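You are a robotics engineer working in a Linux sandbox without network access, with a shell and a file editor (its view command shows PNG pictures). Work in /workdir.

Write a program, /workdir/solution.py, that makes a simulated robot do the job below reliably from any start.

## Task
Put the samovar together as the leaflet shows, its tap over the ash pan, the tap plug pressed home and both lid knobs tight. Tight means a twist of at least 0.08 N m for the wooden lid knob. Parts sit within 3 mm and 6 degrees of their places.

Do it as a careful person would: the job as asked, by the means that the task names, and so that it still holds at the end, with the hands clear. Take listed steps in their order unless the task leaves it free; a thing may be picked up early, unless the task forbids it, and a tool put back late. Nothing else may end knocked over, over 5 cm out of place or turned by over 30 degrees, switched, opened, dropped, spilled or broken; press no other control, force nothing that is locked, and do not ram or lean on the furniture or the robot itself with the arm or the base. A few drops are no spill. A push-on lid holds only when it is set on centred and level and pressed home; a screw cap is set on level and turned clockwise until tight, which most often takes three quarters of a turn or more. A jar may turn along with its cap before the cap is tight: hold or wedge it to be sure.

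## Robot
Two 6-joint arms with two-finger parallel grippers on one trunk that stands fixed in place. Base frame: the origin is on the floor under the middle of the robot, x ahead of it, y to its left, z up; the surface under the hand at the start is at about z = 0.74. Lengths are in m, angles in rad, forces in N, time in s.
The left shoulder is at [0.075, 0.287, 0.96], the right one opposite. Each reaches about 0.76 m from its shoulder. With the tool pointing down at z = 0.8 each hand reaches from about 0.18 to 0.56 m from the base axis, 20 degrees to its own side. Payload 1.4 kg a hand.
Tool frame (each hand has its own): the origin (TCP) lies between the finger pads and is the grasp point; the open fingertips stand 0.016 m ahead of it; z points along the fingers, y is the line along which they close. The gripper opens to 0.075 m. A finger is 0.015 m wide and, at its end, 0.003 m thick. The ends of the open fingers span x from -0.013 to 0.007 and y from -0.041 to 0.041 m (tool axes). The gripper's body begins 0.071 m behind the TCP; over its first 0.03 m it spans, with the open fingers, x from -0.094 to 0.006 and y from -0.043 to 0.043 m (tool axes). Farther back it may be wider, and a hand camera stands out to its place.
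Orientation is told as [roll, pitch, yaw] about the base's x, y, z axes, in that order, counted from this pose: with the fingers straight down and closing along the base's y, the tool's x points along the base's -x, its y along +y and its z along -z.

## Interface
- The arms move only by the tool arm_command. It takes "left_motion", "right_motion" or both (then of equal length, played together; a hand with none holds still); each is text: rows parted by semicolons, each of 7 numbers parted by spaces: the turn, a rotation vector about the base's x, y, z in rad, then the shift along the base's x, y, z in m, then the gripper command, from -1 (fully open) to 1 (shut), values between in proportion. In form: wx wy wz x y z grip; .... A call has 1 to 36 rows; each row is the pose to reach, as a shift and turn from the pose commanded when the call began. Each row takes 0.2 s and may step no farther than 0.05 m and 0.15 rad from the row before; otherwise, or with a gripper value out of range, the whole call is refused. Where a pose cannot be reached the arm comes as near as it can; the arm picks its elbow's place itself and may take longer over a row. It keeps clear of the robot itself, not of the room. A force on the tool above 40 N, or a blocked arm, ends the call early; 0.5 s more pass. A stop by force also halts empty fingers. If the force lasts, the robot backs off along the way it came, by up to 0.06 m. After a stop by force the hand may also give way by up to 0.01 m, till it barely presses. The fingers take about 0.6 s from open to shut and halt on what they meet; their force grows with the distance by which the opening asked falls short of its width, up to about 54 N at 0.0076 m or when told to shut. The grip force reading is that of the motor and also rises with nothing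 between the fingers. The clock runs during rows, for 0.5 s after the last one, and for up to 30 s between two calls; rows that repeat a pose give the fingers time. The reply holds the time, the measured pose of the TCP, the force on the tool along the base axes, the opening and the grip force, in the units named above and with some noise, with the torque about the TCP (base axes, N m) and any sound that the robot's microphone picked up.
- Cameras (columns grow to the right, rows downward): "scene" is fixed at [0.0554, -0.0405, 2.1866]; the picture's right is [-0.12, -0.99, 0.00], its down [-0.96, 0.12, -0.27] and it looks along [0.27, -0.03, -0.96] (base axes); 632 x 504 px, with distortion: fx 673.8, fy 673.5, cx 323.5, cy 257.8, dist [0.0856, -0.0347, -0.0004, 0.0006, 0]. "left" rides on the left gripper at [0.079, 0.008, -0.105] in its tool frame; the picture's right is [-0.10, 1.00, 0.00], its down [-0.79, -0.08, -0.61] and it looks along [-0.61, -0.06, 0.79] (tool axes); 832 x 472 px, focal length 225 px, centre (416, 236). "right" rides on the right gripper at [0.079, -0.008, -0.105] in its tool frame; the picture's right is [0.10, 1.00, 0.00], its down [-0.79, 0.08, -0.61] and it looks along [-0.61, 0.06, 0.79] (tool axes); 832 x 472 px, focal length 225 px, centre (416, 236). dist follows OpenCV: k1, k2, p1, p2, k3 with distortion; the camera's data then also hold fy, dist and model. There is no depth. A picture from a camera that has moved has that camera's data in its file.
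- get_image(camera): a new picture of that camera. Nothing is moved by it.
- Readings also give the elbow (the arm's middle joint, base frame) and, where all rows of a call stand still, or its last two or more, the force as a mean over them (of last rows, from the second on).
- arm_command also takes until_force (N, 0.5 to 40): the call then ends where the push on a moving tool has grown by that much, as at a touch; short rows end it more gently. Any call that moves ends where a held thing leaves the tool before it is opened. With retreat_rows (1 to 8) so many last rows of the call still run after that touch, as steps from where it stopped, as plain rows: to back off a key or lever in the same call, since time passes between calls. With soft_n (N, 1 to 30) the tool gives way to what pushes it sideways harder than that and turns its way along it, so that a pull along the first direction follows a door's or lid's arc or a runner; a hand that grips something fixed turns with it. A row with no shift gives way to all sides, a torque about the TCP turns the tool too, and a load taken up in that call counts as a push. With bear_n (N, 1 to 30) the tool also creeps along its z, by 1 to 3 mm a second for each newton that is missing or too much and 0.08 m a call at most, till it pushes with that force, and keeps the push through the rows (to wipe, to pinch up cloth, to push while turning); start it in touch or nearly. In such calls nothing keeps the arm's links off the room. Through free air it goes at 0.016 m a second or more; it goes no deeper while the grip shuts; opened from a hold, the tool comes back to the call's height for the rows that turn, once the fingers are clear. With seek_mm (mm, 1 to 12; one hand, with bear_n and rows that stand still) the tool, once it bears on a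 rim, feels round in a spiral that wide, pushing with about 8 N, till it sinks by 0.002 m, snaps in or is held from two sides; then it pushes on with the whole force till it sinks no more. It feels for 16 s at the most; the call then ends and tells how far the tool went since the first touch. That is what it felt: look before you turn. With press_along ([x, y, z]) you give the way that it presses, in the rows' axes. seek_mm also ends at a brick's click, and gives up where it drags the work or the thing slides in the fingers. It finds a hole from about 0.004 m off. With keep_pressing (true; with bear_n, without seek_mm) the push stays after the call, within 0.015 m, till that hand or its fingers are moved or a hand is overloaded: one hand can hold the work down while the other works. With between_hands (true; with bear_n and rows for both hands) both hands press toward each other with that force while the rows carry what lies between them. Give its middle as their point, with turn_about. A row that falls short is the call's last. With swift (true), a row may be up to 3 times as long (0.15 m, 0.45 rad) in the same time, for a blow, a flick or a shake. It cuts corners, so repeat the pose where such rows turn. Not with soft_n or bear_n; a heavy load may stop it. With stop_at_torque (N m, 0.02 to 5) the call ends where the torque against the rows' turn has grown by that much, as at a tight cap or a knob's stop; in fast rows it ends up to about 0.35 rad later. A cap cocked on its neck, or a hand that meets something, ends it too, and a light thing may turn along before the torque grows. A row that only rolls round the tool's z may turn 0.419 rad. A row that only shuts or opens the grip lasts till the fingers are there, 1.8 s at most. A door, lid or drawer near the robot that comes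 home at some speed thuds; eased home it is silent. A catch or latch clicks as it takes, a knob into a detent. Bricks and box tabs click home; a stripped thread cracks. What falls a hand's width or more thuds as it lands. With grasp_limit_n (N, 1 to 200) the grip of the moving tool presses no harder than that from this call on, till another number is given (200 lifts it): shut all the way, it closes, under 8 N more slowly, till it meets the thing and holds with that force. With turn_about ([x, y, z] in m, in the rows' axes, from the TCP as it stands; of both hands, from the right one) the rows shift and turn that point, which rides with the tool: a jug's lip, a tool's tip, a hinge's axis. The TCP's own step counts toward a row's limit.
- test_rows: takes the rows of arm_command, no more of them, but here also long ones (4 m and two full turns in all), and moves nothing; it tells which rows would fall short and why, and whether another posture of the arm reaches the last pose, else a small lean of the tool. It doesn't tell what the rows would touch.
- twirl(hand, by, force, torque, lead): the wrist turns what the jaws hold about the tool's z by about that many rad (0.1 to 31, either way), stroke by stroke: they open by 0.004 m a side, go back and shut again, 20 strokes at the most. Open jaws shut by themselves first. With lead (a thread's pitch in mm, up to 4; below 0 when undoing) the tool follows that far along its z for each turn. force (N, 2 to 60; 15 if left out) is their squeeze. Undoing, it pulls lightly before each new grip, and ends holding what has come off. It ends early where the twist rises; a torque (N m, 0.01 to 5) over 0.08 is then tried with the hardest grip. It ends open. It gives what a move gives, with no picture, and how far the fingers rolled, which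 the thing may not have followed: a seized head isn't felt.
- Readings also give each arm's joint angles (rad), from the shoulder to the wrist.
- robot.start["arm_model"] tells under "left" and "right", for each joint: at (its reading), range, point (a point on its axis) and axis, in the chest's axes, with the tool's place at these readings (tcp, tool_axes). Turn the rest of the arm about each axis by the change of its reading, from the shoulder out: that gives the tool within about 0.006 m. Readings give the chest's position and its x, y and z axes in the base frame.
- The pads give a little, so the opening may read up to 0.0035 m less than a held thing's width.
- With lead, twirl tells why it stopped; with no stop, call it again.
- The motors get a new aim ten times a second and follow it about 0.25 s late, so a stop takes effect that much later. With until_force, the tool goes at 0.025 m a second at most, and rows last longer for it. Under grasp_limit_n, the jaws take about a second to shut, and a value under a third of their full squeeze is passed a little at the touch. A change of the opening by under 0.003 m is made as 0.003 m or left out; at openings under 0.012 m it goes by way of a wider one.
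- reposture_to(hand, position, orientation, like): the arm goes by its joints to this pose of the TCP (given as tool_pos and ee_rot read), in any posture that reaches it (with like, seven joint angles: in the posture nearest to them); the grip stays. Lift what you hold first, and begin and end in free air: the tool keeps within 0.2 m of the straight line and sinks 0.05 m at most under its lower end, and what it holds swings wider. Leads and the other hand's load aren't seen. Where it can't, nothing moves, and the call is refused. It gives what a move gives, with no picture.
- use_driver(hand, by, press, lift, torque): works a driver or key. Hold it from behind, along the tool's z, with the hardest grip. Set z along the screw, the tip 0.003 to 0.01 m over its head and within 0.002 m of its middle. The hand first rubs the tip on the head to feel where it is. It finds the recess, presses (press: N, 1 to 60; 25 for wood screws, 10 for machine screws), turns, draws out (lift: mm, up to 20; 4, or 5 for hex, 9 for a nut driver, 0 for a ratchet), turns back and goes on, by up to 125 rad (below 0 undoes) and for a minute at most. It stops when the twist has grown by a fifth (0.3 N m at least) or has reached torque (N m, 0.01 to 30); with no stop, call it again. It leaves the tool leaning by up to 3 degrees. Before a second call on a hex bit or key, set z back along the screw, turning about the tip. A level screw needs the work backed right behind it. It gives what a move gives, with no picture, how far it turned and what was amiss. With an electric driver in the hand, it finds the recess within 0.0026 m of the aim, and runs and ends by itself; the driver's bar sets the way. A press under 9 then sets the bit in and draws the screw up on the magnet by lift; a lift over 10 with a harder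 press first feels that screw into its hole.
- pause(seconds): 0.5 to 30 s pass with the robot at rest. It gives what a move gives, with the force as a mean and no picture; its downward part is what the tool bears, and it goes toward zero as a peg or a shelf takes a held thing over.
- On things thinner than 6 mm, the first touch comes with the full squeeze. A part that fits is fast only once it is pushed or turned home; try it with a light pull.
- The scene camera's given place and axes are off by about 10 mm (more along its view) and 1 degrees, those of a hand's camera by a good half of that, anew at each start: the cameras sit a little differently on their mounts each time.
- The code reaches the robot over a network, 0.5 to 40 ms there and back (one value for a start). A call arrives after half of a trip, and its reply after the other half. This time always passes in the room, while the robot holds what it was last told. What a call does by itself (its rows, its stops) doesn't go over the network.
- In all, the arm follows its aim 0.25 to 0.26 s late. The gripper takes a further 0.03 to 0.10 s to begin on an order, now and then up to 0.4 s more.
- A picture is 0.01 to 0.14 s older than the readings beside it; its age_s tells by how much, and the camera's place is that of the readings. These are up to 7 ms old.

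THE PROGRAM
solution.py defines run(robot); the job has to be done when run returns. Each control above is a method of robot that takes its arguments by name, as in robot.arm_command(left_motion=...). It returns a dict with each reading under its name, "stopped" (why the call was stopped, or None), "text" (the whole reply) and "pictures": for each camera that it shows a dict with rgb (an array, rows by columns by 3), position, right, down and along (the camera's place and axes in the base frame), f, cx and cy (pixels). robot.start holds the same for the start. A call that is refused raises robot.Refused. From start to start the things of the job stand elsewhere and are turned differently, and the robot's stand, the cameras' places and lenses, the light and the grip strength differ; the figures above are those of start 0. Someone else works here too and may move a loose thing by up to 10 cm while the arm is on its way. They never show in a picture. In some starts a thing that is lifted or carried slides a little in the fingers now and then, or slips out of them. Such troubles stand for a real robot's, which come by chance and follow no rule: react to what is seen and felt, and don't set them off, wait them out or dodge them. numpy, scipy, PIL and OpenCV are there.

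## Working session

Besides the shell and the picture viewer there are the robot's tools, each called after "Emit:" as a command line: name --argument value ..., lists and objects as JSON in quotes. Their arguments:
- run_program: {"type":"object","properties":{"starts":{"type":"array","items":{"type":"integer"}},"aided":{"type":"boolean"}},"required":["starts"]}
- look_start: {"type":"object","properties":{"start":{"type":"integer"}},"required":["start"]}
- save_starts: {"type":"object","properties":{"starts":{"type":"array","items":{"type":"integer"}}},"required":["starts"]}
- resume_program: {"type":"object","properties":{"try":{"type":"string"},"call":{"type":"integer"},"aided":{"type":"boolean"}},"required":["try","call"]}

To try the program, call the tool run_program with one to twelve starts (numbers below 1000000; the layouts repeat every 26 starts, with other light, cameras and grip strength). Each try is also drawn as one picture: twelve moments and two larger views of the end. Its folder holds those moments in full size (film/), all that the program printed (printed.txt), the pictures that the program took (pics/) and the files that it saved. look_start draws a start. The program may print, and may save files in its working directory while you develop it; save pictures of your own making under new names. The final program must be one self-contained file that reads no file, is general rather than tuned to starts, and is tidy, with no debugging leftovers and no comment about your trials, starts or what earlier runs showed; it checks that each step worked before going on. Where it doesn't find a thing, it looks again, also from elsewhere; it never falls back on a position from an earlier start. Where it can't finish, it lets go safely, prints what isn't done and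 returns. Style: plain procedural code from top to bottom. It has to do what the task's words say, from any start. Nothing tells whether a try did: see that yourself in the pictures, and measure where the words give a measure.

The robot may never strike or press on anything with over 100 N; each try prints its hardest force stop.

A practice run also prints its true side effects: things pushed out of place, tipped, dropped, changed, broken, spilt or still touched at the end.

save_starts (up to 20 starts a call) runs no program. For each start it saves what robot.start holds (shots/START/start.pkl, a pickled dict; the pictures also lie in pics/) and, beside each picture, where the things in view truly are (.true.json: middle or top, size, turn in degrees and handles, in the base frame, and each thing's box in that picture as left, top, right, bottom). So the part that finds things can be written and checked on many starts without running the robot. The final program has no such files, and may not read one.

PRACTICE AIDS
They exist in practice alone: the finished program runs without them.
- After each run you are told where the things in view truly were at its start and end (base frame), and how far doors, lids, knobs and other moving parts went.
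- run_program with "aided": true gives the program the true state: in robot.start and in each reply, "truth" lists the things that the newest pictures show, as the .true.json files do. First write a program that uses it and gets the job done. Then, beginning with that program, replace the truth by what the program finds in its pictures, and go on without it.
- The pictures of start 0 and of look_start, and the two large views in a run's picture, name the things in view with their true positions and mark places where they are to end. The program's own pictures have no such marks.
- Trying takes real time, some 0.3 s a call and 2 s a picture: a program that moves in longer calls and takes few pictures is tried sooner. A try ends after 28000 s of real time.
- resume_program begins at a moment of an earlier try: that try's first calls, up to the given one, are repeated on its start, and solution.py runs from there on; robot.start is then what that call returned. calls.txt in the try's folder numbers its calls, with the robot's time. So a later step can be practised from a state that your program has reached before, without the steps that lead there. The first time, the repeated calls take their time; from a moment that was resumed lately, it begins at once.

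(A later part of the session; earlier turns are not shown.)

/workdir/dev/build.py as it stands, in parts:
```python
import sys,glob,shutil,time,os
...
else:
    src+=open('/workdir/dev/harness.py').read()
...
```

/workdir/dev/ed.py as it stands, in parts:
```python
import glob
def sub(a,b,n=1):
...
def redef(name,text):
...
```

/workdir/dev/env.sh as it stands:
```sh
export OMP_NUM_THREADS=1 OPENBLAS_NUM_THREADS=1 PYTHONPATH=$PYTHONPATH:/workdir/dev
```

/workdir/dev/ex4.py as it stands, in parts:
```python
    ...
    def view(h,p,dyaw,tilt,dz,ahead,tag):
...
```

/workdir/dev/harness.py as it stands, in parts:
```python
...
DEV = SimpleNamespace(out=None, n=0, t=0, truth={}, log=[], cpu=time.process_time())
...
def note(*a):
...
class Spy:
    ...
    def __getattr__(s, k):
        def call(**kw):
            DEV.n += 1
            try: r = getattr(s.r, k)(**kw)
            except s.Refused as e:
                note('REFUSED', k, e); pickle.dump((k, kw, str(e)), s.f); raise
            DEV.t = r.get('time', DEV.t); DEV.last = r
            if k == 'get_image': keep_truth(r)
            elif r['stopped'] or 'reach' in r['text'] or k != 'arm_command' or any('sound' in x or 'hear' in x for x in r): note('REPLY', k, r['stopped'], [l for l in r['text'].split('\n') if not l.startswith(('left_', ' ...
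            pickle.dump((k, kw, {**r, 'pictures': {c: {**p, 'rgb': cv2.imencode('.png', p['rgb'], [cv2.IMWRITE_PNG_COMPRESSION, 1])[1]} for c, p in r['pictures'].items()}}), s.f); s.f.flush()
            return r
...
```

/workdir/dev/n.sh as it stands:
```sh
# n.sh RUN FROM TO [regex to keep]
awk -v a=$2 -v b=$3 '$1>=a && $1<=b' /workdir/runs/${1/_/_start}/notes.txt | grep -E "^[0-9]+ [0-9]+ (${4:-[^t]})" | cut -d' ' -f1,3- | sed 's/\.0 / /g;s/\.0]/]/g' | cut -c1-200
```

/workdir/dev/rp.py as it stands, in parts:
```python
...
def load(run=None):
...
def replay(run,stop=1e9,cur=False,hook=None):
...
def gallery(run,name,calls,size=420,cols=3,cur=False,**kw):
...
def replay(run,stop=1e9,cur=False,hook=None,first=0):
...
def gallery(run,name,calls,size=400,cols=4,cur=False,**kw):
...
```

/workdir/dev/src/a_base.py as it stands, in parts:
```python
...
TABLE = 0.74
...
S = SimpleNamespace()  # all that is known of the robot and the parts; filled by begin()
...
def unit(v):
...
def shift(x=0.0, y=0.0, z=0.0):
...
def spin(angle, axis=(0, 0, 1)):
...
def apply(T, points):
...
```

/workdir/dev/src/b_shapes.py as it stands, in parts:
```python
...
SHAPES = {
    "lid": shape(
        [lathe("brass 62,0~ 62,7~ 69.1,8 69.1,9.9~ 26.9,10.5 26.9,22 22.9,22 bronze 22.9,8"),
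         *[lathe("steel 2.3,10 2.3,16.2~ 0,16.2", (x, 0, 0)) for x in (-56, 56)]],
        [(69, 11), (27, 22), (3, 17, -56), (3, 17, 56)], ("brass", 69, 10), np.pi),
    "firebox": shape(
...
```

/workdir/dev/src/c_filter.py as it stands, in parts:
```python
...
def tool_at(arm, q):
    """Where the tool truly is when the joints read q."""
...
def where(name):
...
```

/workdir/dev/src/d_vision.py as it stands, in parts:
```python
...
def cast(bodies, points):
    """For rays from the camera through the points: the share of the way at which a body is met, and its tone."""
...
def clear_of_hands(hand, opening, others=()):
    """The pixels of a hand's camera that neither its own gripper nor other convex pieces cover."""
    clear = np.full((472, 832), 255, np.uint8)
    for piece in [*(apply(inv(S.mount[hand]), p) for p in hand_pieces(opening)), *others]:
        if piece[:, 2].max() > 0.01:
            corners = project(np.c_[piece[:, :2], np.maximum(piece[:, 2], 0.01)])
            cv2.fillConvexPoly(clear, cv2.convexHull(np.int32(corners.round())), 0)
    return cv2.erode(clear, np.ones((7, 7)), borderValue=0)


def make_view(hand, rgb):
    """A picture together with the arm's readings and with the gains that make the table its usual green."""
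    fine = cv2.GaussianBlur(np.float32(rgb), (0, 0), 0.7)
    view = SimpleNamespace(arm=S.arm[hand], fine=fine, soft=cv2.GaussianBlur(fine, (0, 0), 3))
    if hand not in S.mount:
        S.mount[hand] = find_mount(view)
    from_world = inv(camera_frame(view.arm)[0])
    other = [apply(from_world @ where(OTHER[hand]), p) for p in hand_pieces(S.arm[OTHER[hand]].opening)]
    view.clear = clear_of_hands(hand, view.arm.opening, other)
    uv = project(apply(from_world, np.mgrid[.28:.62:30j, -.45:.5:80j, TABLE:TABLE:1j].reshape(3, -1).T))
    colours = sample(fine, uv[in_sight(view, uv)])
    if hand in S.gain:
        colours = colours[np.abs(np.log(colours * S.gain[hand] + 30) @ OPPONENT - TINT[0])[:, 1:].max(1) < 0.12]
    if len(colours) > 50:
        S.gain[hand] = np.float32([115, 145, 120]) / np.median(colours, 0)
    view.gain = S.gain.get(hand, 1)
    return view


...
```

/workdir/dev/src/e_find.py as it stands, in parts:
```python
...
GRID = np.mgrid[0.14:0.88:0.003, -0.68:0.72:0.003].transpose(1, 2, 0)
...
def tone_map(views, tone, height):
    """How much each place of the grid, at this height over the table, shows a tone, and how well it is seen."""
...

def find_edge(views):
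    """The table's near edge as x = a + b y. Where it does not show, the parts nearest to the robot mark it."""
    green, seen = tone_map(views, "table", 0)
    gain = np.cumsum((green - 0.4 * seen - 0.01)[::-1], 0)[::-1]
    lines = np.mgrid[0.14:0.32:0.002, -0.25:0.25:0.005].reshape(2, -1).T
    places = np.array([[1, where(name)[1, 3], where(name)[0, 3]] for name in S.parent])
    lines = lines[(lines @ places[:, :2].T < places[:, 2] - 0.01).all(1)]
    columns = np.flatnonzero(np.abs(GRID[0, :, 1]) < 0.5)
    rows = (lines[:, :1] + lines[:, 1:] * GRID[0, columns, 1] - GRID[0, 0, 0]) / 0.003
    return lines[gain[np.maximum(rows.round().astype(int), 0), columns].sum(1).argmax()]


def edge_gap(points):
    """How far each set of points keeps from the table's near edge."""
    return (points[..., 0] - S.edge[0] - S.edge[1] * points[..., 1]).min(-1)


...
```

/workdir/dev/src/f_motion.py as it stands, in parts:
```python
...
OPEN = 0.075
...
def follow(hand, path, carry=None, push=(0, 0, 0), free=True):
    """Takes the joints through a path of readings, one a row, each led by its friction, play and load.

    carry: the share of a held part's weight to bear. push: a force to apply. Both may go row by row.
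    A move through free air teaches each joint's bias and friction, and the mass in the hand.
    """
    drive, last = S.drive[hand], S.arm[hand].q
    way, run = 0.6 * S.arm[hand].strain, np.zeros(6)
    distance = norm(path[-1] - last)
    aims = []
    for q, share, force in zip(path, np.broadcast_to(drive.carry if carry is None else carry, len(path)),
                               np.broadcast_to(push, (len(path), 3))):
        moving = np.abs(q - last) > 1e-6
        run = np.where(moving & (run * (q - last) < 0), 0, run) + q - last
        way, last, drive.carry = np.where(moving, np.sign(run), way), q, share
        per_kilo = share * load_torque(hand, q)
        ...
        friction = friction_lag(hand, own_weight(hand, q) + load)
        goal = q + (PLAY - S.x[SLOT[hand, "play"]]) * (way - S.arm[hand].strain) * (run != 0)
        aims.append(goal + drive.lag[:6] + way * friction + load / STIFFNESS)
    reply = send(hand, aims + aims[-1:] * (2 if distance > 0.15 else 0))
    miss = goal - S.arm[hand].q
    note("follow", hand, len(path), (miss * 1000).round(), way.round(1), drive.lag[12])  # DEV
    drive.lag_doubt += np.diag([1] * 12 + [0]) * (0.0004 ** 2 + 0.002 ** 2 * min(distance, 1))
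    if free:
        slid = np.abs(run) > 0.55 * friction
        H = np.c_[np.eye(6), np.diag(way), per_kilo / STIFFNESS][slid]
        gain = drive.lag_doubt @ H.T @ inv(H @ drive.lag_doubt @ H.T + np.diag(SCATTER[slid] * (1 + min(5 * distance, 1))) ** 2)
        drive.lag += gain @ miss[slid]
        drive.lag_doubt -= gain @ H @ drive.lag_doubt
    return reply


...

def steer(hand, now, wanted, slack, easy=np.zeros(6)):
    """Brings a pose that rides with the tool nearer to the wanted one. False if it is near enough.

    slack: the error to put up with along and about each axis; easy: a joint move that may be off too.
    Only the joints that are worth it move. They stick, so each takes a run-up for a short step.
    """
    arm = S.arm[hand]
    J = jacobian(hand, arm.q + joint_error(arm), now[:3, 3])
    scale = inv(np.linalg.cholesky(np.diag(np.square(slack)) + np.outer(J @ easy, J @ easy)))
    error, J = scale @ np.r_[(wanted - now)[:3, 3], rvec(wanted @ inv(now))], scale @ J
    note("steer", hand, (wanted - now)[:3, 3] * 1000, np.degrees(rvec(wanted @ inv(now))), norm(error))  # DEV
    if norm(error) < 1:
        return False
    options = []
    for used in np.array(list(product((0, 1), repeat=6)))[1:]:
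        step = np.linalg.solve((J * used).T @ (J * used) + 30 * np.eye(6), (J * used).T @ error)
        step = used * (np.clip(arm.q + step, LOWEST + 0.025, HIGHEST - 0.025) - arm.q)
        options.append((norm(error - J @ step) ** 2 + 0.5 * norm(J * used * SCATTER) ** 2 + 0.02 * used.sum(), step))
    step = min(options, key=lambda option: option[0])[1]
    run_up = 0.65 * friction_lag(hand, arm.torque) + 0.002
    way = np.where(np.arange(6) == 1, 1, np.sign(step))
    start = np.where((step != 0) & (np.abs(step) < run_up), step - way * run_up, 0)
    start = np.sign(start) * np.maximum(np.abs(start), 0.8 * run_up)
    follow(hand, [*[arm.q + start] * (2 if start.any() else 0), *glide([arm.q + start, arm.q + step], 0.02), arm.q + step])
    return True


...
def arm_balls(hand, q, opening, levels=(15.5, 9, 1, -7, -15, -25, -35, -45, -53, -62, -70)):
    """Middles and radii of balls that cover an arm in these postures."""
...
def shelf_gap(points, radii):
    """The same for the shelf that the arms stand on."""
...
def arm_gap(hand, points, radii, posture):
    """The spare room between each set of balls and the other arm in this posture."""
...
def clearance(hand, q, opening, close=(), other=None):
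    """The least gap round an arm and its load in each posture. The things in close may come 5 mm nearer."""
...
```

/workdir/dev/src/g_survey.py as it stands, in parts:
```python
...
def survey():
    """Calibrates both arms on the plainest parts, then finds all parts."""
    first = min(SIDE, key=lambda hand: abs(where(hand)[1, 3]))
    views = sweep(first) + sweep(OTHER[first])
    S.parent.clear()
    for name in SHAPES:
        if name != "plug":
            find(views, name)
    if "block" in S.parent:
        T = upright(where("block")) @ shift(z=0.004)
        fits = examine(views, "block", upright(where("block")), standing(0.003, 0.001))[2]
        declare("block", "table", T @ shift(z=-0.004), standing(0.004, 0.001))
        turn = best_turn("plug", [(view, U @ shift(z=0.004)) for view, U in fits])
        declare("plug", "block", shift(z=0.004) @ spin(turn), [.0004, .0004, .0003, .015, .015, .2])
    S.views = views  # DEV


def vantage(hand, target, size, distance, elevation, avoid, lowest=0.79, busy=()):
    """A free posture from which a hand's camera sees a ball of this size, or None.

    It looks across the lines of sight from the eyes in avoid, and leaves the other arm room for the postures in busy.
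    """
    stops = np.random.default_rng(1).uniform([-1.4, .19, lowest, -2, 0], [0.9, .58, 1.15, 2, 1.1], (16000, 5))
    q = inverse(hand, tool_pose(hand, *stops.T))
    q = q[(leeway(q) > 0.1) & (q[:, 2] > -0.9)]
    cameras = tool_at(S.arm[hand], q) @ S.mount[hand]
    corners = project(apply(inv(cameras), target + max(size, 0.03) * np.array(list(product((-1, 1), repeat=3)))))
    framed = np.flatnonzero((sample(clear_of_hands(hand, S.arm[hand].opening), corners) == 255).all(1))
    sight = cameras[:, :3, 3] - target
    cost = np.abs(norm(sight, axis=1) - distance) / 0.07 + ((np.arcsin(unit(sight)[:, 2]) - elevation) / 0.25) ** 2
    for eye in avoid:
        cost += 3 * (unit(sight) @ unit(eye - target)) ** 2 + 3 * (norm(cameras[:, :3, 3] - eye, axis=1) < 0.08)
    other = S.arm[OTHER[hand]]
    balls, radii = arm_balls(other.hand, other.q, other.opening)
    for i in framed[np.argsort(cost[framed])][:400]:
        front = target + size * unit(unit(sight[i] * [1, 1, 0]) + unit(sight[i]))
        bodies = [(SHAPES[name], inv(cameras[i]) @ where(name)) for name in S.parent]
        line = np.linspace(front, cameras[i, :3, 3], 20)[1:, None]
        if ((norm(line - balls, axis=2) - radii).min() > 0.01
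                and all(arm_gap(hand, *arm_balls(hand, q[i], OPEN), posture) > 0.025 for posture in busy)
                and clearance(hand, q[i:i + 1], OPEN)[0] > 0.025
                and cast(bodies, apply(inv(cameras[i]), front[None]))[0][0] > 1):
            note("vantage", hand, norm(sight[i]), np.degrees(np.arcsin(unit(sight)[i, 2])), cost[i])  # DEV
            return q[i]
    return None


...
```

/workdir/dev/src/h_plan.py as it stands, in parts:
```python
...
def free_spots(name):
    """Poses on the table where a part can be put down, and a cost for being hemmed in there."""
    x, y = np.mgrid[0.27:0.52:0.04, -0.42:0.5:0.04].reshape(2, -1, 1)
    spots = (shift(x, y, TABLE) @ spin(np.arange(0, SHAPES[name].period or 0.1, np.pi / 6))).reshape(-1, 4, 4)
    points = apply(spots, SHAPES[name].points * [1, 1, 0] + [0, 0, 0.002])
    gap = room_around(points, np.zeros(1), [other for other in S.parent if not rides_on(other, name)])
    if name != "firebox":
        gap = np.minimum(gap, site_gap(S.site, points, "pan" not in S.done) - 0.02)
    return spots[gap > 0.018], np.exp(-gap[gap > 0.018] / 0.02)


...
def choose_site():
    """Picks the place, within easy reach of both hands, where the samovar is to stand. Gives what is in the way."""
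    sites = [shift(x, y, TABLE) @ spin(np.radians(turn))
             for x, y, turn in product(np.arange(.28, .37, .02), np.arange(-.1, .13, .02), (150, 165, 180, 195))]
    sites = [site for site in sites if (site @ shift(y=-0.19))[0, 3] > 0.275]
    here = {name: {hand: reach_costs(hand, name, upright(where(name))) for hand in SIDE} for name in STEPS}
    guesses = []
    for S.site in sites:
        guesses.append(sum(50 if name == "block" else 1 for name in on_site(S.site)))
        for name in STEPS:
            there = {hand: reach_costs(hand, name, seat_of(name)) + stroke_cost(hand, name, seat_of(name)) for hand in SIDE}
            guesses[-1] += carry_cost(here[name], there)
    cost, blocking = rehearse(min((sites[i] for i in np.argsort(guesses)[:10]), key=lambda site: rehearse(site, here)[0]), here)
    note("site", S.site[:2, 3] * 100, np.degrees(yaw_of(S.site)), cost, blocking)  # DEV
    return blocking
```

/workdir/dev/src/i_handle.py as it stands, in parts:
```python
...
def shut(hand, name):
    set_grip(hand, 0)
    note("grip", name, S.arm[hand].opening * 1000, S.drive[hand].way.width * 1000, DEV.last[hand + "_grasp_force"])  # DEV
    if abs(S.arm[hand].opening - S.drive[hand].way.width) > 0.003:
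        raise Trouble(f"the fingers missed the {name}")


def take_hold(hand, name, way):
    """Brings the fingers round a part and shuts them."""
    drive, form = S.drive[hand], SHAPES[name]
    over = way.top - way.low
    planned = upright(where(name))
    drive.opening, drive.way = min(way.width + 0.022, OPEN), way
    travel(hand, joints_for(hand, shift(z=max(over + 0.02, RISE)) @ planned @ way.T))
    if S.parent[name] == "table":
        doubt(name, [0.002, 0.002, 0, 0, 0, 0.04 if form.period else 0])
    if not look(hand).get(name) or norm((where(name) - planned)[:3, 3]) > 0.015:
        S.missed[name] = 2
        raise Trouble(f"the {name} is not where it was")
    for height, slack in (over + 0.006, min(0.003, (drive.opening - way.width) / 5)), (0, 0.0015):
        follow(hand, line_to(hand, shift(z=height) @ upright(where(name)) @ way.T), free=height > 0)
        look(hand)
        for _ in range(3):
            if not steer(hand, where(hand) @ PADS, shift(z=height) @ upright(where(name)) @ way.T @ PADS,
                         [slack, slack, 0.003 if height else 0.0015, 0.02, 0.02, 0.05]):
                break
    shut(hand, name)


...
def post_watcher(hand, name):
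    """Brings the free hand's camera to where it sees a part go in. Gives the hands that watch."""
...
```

View /tmp/a.png

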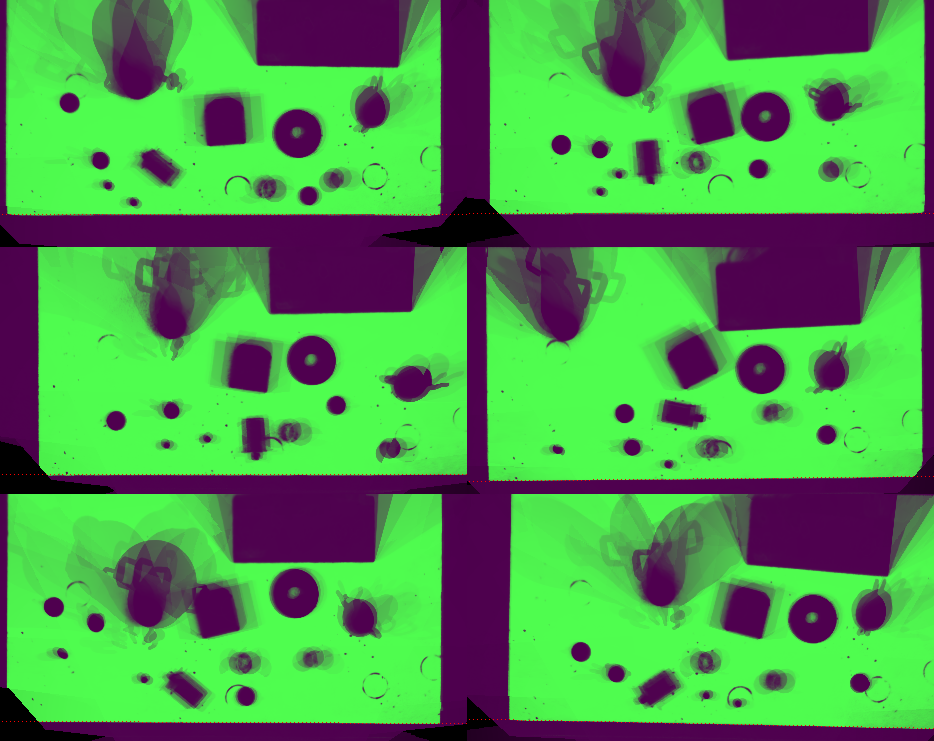

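```bash
cd /workdir/dev; . env.sh; cat > e1.py <<'E'
from ed import *
redef('edge_gap','')
redef('find_edge','''
def find_edge(views):
    """How far ahead of the robot the table begins."""
    green, seen = tone_map(views, "table", 0)
    rows = (green - 0.4 * seen - 0.01)[GRID[:, 0, 0] < 0.34][:, np.abs(GRID[0, :, 1]) < 0.4]
    return GRID[np.cumsum(rows.sum(1)).argmin() + 1, 0, 0]
''')
sub('''    S.parent.clear()
''','''    S.edge = find_edge(views)
    S.parent.clear()
''')
sub('''    sites = [shift(x, y, TABLE) @ spin(np.radians(turn))
             for x, y, turn in product(np.arange(.28, .37, .02), np.arange(-.1, .13, .02), (150, 165, 180, 195))]
    sites = [site for site in sites if (site @ shift(y=-0.19))[0, 3] > 0.275]
''','''    sites = [shift(max(S.edge + 0.073, 0.28) + x, y, TABLE) @ spin(np.radians(turn))
             for x, y, turn in product((0, .013, .025, .045, .07), np.arange(-.14, .17, .02), (150, 165, 180, 195))]
    sites = [site for site in sites
             if (site @ shift(y=-0.19))[0, 3] > 0.275 and apply(site, SHAPES["firebox"].edges[:, :3])[:, 0].min() > S.edge + 0.011]
''')
sub('''    if name != "firebox":
        gap = np.minimum(gap, site_gap''','''    gap = np.min([gap, points[..., 0].min(-1) - S.edge, 0.62 - points[..., 0].max(-1)], 0)  # the leaflet stands behind
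    if name != "firebox":
        gap = np.minimum(gap, site_gap''')
sub('if abs(S.arm[hand].opening - S.drive[hand].way.width) > 0.003:','if not -0.0045 < S.arm[hand].opening - S.drive[hand].way.width < 0.003 or S.arm[hand].opening < 0.0005:')
sub('''        slid = np.abs(run) > 0.55 * friction
''','''        crept = (run == 0) & (np.abs(miss) > 0.005)
        miss, way = miss + crept * (way + np.sign(miss)) * friction, np.where(crept, -np.sign(miss), way)
        slid = crept | (np.abs(run) > 0.55 * friction)
''')
sub('way, run = 0.6 * S.arm','way, run = 0.5 * S.arm')
sub('def steer(hand, now, wanted, slack, easy=np.zeros(6)):','def steer(hand, now, wanted, slack, easy=np.zeros(6), free=True):')
sub('0.02), arm.q + step])','0.02), arm.q + step], free=free)')
sub('0.02, 0.02, 0.05]):\n                break','0.02, 0.02, 0.05], free=height > 0):\n                break')
sub("""or k != 'arm_command' or any""","""or any""")
sub("""elif r['stopped'] or 'reach' in r['text']""","""elif k == 'test_rows': 'body' in r['text'] and note('REPLY test body')
            elif r['stopped'] or 'reach' in r['text']""")
E
python e1.py; python build.py
```

```text
1857 lines
```

Emit:
run_program --starts '[5,14]' --aided true

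```text
start 5: the program ran to its end; ended at 745 s after 454 calls; force stops 0; side effects: sam knob0 is still touched; picture: runs/023_start5/film.png
truly, at the start (base frame, m): samovar firebox middle [0.513, 0.044, 0.768], turned 4.0 degrees; ash pan middle [0.387, 0.243, 0.752], turned 141.0 degrees; fire grate middle [0.579, 0.508, 0.75], turned 32.0 degrees; brass boiler middle [0.625, 0.283, 0.826], turned -20.0 degrees; boiler lid middle [0.487, -0.173, 0.751], turned -27.0 degrees; teapot crown middle [0.318, -0.079, 0.759], turned 167.0 degrees; enamel teapot middle [0.541, -0.392, 0.778], turned 162.0 degrees; tea strainer middle [0.345, -0.286, 0.756], turned 180.0 degrees; enamel teapot lid middle [0.303, -0.204, 0.754], turned 145.0 degrees; tap plug middle [0.407, 0.417, 0.769], turned -101.0 degrees; wooden lid knob middle [0.333, 0.394, 0.751], turned -47.0 degrees; wooden lid knob middle [0.283, 0.317, 0.751], turned -56.0 degrees; key block middle [0.407, 0.417, 0.748], turned -101.0 degrees
truly, at the end (base frame, m): samovar firebox middle [0.321, 0.08, 0.768], turned -180.0 degrees; ash pan middle [0.321, 0.103, 0.766], turned -180.0 degrees; brass boiler middle [0.32, 0.107, 0.87], turned -175.0 degrees; boiler lid middle [0.321, 0.082, 0.924], turned -21.0 degrees; teapot crown middle [0.318, -0.079, 0.759], turned 167.0 degrees; enamel teapot middle [0.541, -0.392, 0.778], turned 162.0 degrees; tea strainer middle [0.345, -0.286, 0.756], turned 180.0 degrees; enamel teapot lid middle [0.303, -0.204, 0.754], turned 145.0 degrees; tap plug middle [0.314, 0.174, 0.857], turned -175.0 degrees; wooden lid knob middle [0.266, 0.094, 0.947], turned -104.0 degrees; wooden lid knob middle [0.373, 0.062, 0.934], turned -118.0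 degrees; key block middle [0.409, 0.417, 0.748], turned -100.0 degrees
gauge [-11.6 -0.8 -1.5] median 1.7 teapot(7mm -0deg) strainer(5mm 0deg) missing []
the knob 2 does not go in
TROUBLE the knob 2 does not go in
calls 454 time 745.3 cpu 73

start 14: the program ran to its end; ended at 232 s after 148 calls; force stops 0; side effects: sam ash is still touched; picture: runs/023_start14/film.png
truly, at the start (base frame, m): samovar firebox middle [0.522, -0.014, 0.768], turned 14.0 degrees; ash pan middle [0.396, 0.169, 0.752], turned -85.0 degrees; fire grate middle [0.453, 0.433, 0.75], turned -99.0 degrees; brass boiler middle [0.618, 0.226, 0.826], turned -61.0 degrees; boiler lid middle [0.531, -0.179, 0.751], turned -86.0 degrees; teapot crown middle [0.39, 0.027, 0.759], turned -51.0 degrees; enamel teapot middle [0.554, -0.371, 0.778], turned -112.0 degrees; tea strainer middle [0.37, -0.376, 0.756], turned 167.0 degrees; enamel teapot lid middle [0.378, -0.155, 0.754], turned -26.0 degrees; tap plug middle [0.437, 0.319, 0.769], turned -96.0 degrees; wooden lid knob middle [0.311, 0.317, 0.751], turned -164.0 degrees; wooden lid knob middle [0.363, 0.261, 0.751], turned 89.0 degrees; key block middle [0.437, 0.319, 0.748], turned -96.0 degrees
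truly, at the end (base frame, m): samovar firebox middle [0.333, -0.097, 0.768], turned -166.0 degrees; ash pan middle [0.302, 0.023, 0.773], turned -167.0 degrees; fire grate middle [0.453, 0.433, 0.75], turned -99.0 degrees; brass boiler middle [0.618, 0.226, 0.826], turned -61.0 degrees; boiler lid middle [0.531, -0.179, 0.751], turned -86.0 degrees; teapot crown middle [0.39, 0.027, 0.759], turned -51.0 degrees; enamel teapot middle [0.554, -0.371, 0.778], turned -112.0 degrees; tea strainer middle [0.37, -0.376, 0.756], turned 167.0 degrees; enamel teapot lid middle [0.439, -0.299, 0.754], turned -41.0 degrees; tap plug middle [0.437, 0.319, 0.769], turned -96.0 degrees; wooden lid knob middle [0.311, 0.317, 0.751], turned -164.0 degrees; wooden lid knob middle [0.363, 0.261, 0.751], turned 89.0 degrees; key block middle [0.437, 0.319, 0.748], turned -96.0 degrees
gauge [-9.2 0.2 2.2] median 1.0 teapot(6mm 0deg) missing []
the pan does not go in
TROUBLE the pan does not go in
calls 148 time 232.0 cpu 51
```

```bash
cd /workdir/dev; . env.sh; ./n.sh 023_14 60 150 'site|turn|seen|plan|versus|REPLY|vantage|steer|slide pan' | tail -42; echo;  ./n.sh 023_5 280 460 'range|plan|versus knob|REPLY|vantage|entered|stroke|placed' | awk '!/stroke/ || $3>1380'; ./n.sh 023_5 280 460 'versus lid'
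```

```text
75 turn firebox 0.00 0.00 []
75 seen {'firebox': True, 'crown': np.True_, 'lid': np.True_, 'teapot': np.True_, 'cap': np.True_, 'pan': False, 'boiler': np.True_, 'plug': np.True_, 'block': np.True_, 'knob 1': False, 'knob 2': Fal
75 plan pan 0.11 left 25.00 True [31.8 -7.5] [-30 23 45 4 -16 -29] [-49 34 20 15 10 28]
80 steer left [0.5 -1 0.4] [-0.3 -0.1 -0.1] 0.46
82 steer left [-0 1.1 0.2] [-0.1 -0.1 -0] 0.76
86 slide pan 0.48 0.47 0.00
88 slide pan 0.51 0.55 0.00
88 vantage right 0.38 29.43 3.19
91 slide pan 0.42 0.43 0.00
94 slide pan 0.38 0.39 0.00
94 steer left [-1.4 -3.1 0.9] [-0.2 -0 -0.5] 1.75
97 slide pan 0.40 0.39 0.00
97 steer left [1.5 -0.9 1.1] [-0.2 -0 -0] 1.54
100 slide pan 0.38 0.39 0.00
100 steer left [0.9 -0.1 0.1] [0.1 0.1 -0] 0.70
100 versus pan true [1.8 -125.1 13] yaw 0 tilt 1 mine [0.9 -126.1 16.1] [0.1 0 0]
106 slide pan 0.32 0.40 0.00
106 steer left [3.2 -3.9 -5.6] [2.8 0.6 0.4] 6.19
109 slide pan 0.38 0.39 0.00
109 steer left [0.5 -1.9 1.2] [0.1 0 -0.1] 1.31
112 slide pan 0.39 0.39 0.00
112 steer left [-1.5 0 -0.2] [0.5 0.4 -0.2] 1.27
115 slide pan 0.39 0.39 0.00
115 steer left [-1.2 0.3 -0.2] [0.6 0.4 -0.3] 1.09
118 slide pan 0.38 0.39 0.00
118 steer left [-0.2 -0.5 0.5] [0.4 0.1 -0.2] 0.65
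118 versus pan true [0.8 -124.9 14] yaw -1 tilt 1 mine [-0.1 -126.2 15.3] [0.5 0 0.2]
124 slide pan 0.39 0.41 0.00
124 steer left [3.6 -3.9 0.8] [-0.1 -0.3 0.5] 3.17
127 slide pan 0.39 0.38 0.00
127 steer left [2 -0.8 -0.4] [0.2 0.5 -0.3] 1.63
130 slide pan 0.38 0.38 0.00
130 steer left [0.3 0.7 0.7] [-0.3 0 -0.3] 0.73
130 versus pan true [2 -124.2 13] yaw 0 tilt 2 mine [0.8 -125.2 15.9] [-0.3 0.1 0.3]
136 slide pan 0.39 0.39 0.00
136 steer left [0 -1.6 -2.2] [0.3 0.1 0.3] 2.10
139 slide pan 0.38 0.39 0.00
139 steer left [0.4 -1.3 1.1] [0.3 -0.2 0.1] 1.17
142 slide pan 0.38 0.39 0.00
142 steer left [0.7 -0.8 0.7] [0.4 -0.4 0.1] 0.96
142 versus pan true [1.8 -125.1 13] yaw -1 tilt 1 mine [0.5 -126.7 15.3] [0.3 -0.5 -0.1]
148 slide pan 0.35 0.42 0.00

283 placed lid
284 vantage left 0.38 49.41 0.72
286 plan knob 1 -0.93 left 0.00 True [36.2 7.9] [1 46 1 42 2 1] [-28 23 -6 72 3 -88]
298 vantage right 0.23 18.49 1.60
307 versus knob 1 true [56 -1 21] yaw -101 tilt 1 mine [-56.4 0.5 21.8] [1.2 -0.3 135.1]
308 entered [0.4 -0.5 4]
312 versus knob 1 true [56 -1 13] yaw -101 tilt 0 mine [-56.1 -0.7 13.5] [0.2 -0.1 135.6]
313 range [-84.5 -61.6 150.4]
368 stroke 1380.83 3.59 -1.23 0.07
376 stroke 1390.00 2.40 4.57 0.10
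377 stroke 1399.16 2.60 10.83 0.10
378 stroke 1408.33 2.04 10.48 0.08
379 stroke 1417.50 1.83 11.32 0.16
380 stroke 1426.66 1.76 19.54 0.19
381 stroke 1435.83 2.56 26.38 0.21
382 stroke 1445.00 4.10 22.08 0.23
383 stroke 1454.17 9.68 44.94 0.40
388 placed knob 1
388 versus knob 1 true [55.7 -0 10] yaw -97 tilt 0 mine [-56.1 0.4 11.9] [0.4 0.4 0]
388 plan knob 2 -1.11 left 0.00 True [25.3 9] [20 31 29 29 2 6] [-44 14 6 69 3 -2]
401 vantage right 0.25 12.33 1.13
410 versus knob 2 true [-54.9 -10.4 19] yaw -82 tilt 1 mine [55.8 0.7 20.1] [0.6 -0.3 135.3]
411 entered [-0 -0.6 6.7]
415 versus knob 2 true [-55.3 -9.4 17] yaw -82 tilt 0 mine [56.6 0.4 17.9] [-0.4 -0.1 135.3]
421 versus knob 2 true [-55.3 -9.4 19] yaw -82 tilt 1 mine [56.1 0.2 20.4] [1.3 -0.4 135.6]
422 entered [-0.2 -0.6 7]
426 versus knob 2 true [-55.6 -8.5 17] yaw -82 tilt 1 mine [56.6 0.1 17.8] [0.6 -0.2 135.7]
435 versus knob 2 true [-54.4 -9.1 20] yaw -83 tilt 1 mine [55 0.5 20.8] [1.1 -0.3 135.5]
436 entered [0.2 0.1 7.4]
440 versus knob 2 true [-54.4 -9.1 17] yaw -83 tilt 0 mine [55.4 0.4 18.1] [0.2 -0.1 135.6]
446 versus knob 2 true [-54.4 -9.1 19] yaw -83 tilt 1 mine [55.5 0.3 20.8] [1.2 -0.3 135.6]
447 entered [0.4 0.1 7.3]
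451 versus knob 2 true [-54.4 -9.1 17] yaw -83 tilt 0 mine [55.6 0.4 17.9] [0.5 -0 135.7]
283 versus lid true [2 -1 129] yaw -179 tilt 0 mine [1.1 -0.6 128.7] [0.2 -0.1 0.9]
320 versus lid true [1 -1 129] yaw 178 tilt 0 mine [1.4 -1.1 128.6] [-0.3 0.1 -2.6]
329 versus lid true [1 -1 129] yaw 176 tilt 0 mine [1.4 -1.2 128.6] [-0.4 0.1 -4]
338 versus lid true [0 -1 129] yaw 175 tilt 0 mine [1.1 -1.2 128.6] [-0.3 0.1 -5.3]
347 versus lid true [1 -1 129] yaw 174 tilt 0 mine [1.1 -0.6 128.6] [-0.4 0.1 -4.1]
356 versus lid true [1.4 -1 129] yaw 174 tilt 0 mine [0.9 -1.2 128.7] [-0.4 0.1 -6.5]
374 versus lid true [0.9 -1 129] yaw 173 tilt 0 mine [0.6 -1.8 128.6] [-0.4 0.1 -6.6]
```

```bash
cd /workdir/dev; . env.sh; ./n.sh 023_14 78 107 'track (pan|fire)|hold'; python -c "
exec(open('rp.py').read());gallery('023_14','pan',[86,88,100,103],size=420,cols=3)"
```

```text
78 track pan True 0.58 0.83 0.91 559.12 0.79 [0.9 -0.3 0.4 3.1 -1.4 -9.2]
78 track firebox True 0.56 0.97 0.20 553.25 1.07 [-0.2 -0.4 -1.1 -1.9 3 -1.9]
80 track pan True 0.57 0.81 0.82 479.43 0.84 [0 -0.1 0.1 -2.2 -0.4 1.9]
80 track firebox True 0.56 0.94 0.14 518.78 1.16 [-0.7 0.2 0.7 2.4 1 1]
82 track pan True 0.61 0.80 0.64 398.24 0.89 [-0.6 0.1 0.1 -0.8 -0.6 -0.2]
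82 track firebox True 0.48 0.91 0.10 436.15 1.02 [-0.2 0 -0.7 -0.4 1.6 -1.4]
84 track pan True 0.48 0.78 0.44 260.17 0.83 [-0 -0.6 -0.2 -3.3 -1.4 2.7]
84 track firebox True 0.49 0.90 0.10 441.41 0.63 [0.1 0 -0.2 0.5 0.7 -0.5]
86 track firebox True 0.57 0.96 0.19 590.29 0.80 [-0.8 0.5 0.4 1.1 2.8 0.4]
86 hold pan 17.30 [-0.6 -0.6 0.1] [-0.2 0.2 0.5] tilt 0.86 z 33.98 mass 0.08
88 track firebox True 0.57 0.94 0.12 81.78 0.61 [0.1 -0.3 -0.9 -2.5 -0.3 0]
88 track pan True 0.56 0.91 0.44 264.09 1.27 [-0.1 -0.1 0.8 16.7 -4.7 6.5]
88 hold pan 17.30 [-0.8 -0.8 1] [0.8 -0 0.9] tilt 1.17 z 26.08 mass 0.08
90 track firebox True 0.48 0.97 1.00 691.47 1.57 [-0.7 -2.8 1.9 -3.3 3 2]
91 track firebox True 0.59 0.99 0.11 80.86 0.50 [-0 0 -0.2 -1.1 0.6 0]
91 track pan False 0.27 0.93 0.85 559.78 1.42 [-0 0.3 -0.6 2.3 7.2 7.5]
91 hold pan 17.30 [-0.9 -0.8 1.1] [0.8 -0 0.9] tilt 1.22 z 26.02 mass 0.08
93 track firebox True 0.48 0.98 1.00 693.08 0.21 [-0.1 -0 0 0.1 0.1 -0]
94 track firebox True 0.49 0.93 0.15 103.41 0.56 [0 0 -0.2 -1.7 0.1 0.1]
94 track pan False 0.20 0.88 0.90 602.77 1.63 [-0.3 0.4 -0.1 5.5 1.3 12]
94 hold pan 17.30 [-0.9 -0.8 1.1] [0.8 -0 0.9] tilt 0.24 z 15.32 mass 0.08
96 track firebox True 0.47 0.98 1.00 693.39 0.17 [-0 -0 0 0.1 0.1 -0.1]
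97 track firebox True 0.50 0.94 0.13 102.99 0.50 [-0 0.1 -0.2 -1.1 0.3 0.1]
97 track pan False 0.22 0.85 0.90 529.03 0.52 [0.1 0.5 -0.3 -0.3 -0.6 -1]
97 hold pan 17.30 [-0.9 -0.8 1.1] [0.8 -0 0.9] tilt 0.27 z 15.15 mass 0.09
99 track firebox True 0.47 0.98 1.00 693.42 0.16 [-0 0 0 0.1 0.1 -0.2]
100 track firebox True 0.48 0.91 0.11 106.69 0.43 [-0 0 0.1 -0.3 -0.3 0.2]
100 track pan False 0.19 0.87 0.90 608.06 0.71 [-0.1 0.2 -0.1 0.1 -2 3.6]
100 hold pan 17.30 [-0.9 -0.8 1.1] [0.8 -0 0.9] tilt 0.29 z 15.86 mass 0.09
102 track firebox True 0.47 0.98 1.00 693.25 0.33 [-0.1 0.1 0 0.1 0.3 2.2]
103 track firebox True 0.47 0.84 0.14 102.13 0.39 [0 0.1 0.1 -0.9 -0.1 0.1]
105 track firebox True 0.48 0.98 1.00 693.19 0.21 [-0 0 0 0.2 0.1 -1.1]
106 track firebox True 0.49 0.77 0.14 101.63 0.56 [-0 -0.2 -0.5 -1.5 -0.1 0.1]
106 track pan False 0.23 0.88 0.90 606.51 2.34 [-0.3 1.1 0.9 53.2 3.1 9.5]
106 track pan True 0.59 0.90 0.44 265.61 2.27 [0.3 0.8 2.8 54 -0.5 0.8]
106 hold pan 17.30 [-0.7 -0 3.9] [4 -0.1 1] tilt 2.90 z 18.71 mass 0.09
```

View /tmp/a.png

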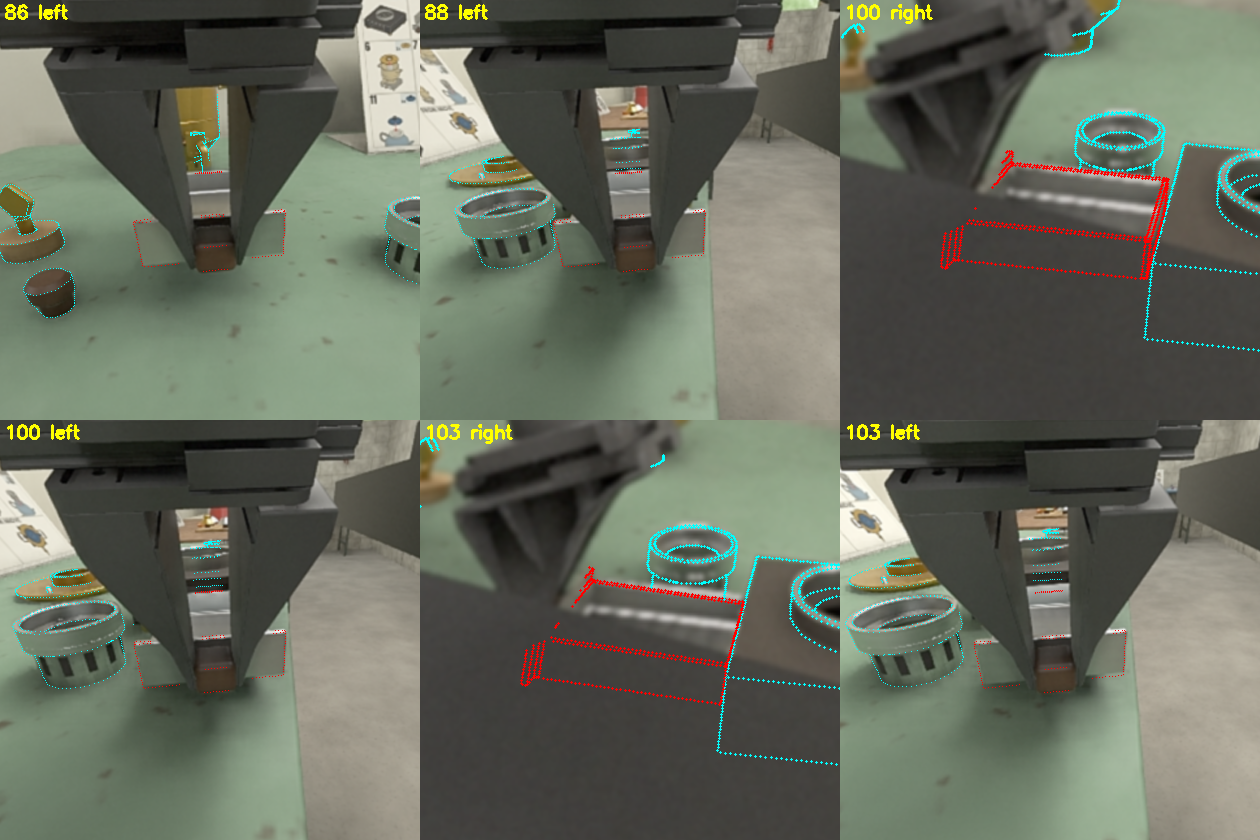

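```bash
cd /workdir/dev; . env.sh; cat > e1.py <<'E'
from ed import *
sub('''    view.clear = clear_of_hands(hand, view.arm.opening, other)
''','''    shelf = apply(from_world, np.mgrid[-.1:.14:13j, -.5:.5:51j, .7:.888:2j].reshape(3, -1).T)
    view.clear = clear_of_hands(hand, view.arm.opening, [*other, shelf[shelf[:, 2] > 0.01]])
''')
sub('if piece[:, 2].max() > 0.01:','if (piece[:, 2] > 0.01).any():')
sub('''        if ((norm(line - balls, axis=2) - radii).min() > 0.01
''','''        if ((norm(line - balls, axis=2) - radii).min() > 0.01 and shelf_gap(line, 0).min() > 0.005
''')
sub('(16000, 5)','(30000, 5)')
E
python e1.py; cat > /tmp/a.py <<'E'
exec(open('rp.py').read())
replay('023_14',88,first=87);old=dict(vars(S));load();vars(S).update(old);DEV.out=sys.stdout
def travel(h,g): C=tool_at(S.arm[h],g)@S.mount[h];print(C[:3,3]*1000,np.degrees(g))
t=time.time();post_watcher('left','pan');print(time.time()-t)
E
python /tmp/a.py; grep -h -A14 "plan pan.*True" ../runs/0{16,23}_*/notes.txt | grep -c .;  for r in 016_0 016_2 016_4 023_5; do ./n.sh $r 0 900 'vantage|placed' | awk '{printf "%s ", $2=="placed"?$3"|":$4"/"int($5)}'; echo; done
```

```text
0.36481738090515137
95
0.32/32 pan| 0.29/15 grate| 0.27/26 boiler| 0.34/18 plug| 0.25/14 lid| 0.27/20 knob| 
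0.32/33 pan| 0.29/23 grate| 0.27/17 boiler| 0.39/15 

0.23/30 0.26/24 0.30/32 pan| 0.25/10 grate| 0.25/18 boiler| 0.32/20 plug| 0.27/14 lid| 0.38/49 0.23/18 knob| 0.25/12 
```

```bash
cd /workdir/dev; . env.sh; cat > e1.py <<'E'
from ed import *
s=open('src/g_survey.py').read()
a=s.index('    for i in framed[np.argsort(cost[framed])][:400]:');b=s.index('    return None',a)
s=s[:a]+'''    for some in np.array_split(framed[np.argsort(cost[framed])][:2000], 20):
        fronts = target + size * unit(unit(sight[some] * [1, 1, 0]) + unit(sight[some]))
        lines = np.linspace(fronts, cameras[some, :3, 3], 20, axis=1)[:, 1:]
        gaps = [(norm(lines[:, :, None] - balls, axis=3) - radii).min((1, 2)) + 0.015, shelf_gap(lines, 0) + 0.02,
                clearance(hand, q[some], OPEN), *[arm_gap(hand, *arm_balls(hand, q[some], OPEN), posture) for posture in busy]]
        for i, front, gap in zip(some, fronts, np.min(gaps, 0)):
            bodies = ((SHAPES[name], inv(cameras[i]) @ where(name)) for name in S.parent)
            if gap > 0.025 and cast(bodies, apply(inv(cameras[i]), front[None]))[0][0] > 1:
                note("vantage", hand, norm(sight[i]), np.degrees(np.arcsin(unit(sight)[i, 2])), cost[i])  # DEV
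                return q[i]
'''+s[b:]
s=s.replace('np.array_split(framed[np.argsort(cost[framed])][:2000], 20):','framed[np.argsort(cost[framed])][:min(len(framed) // 50, 40) * 50].reshape(-1, 50):')
open('src/g_survey.py','w').write(s)
E
python e1.py; python /tmp/a.py
```

```text
0 0 vantage right 0.33 34.87 3.13
[92.0 -184.4 962.3] [49.2 -34.6 54.8 44.5 30.6 47.1]
0.26100993156433105
```

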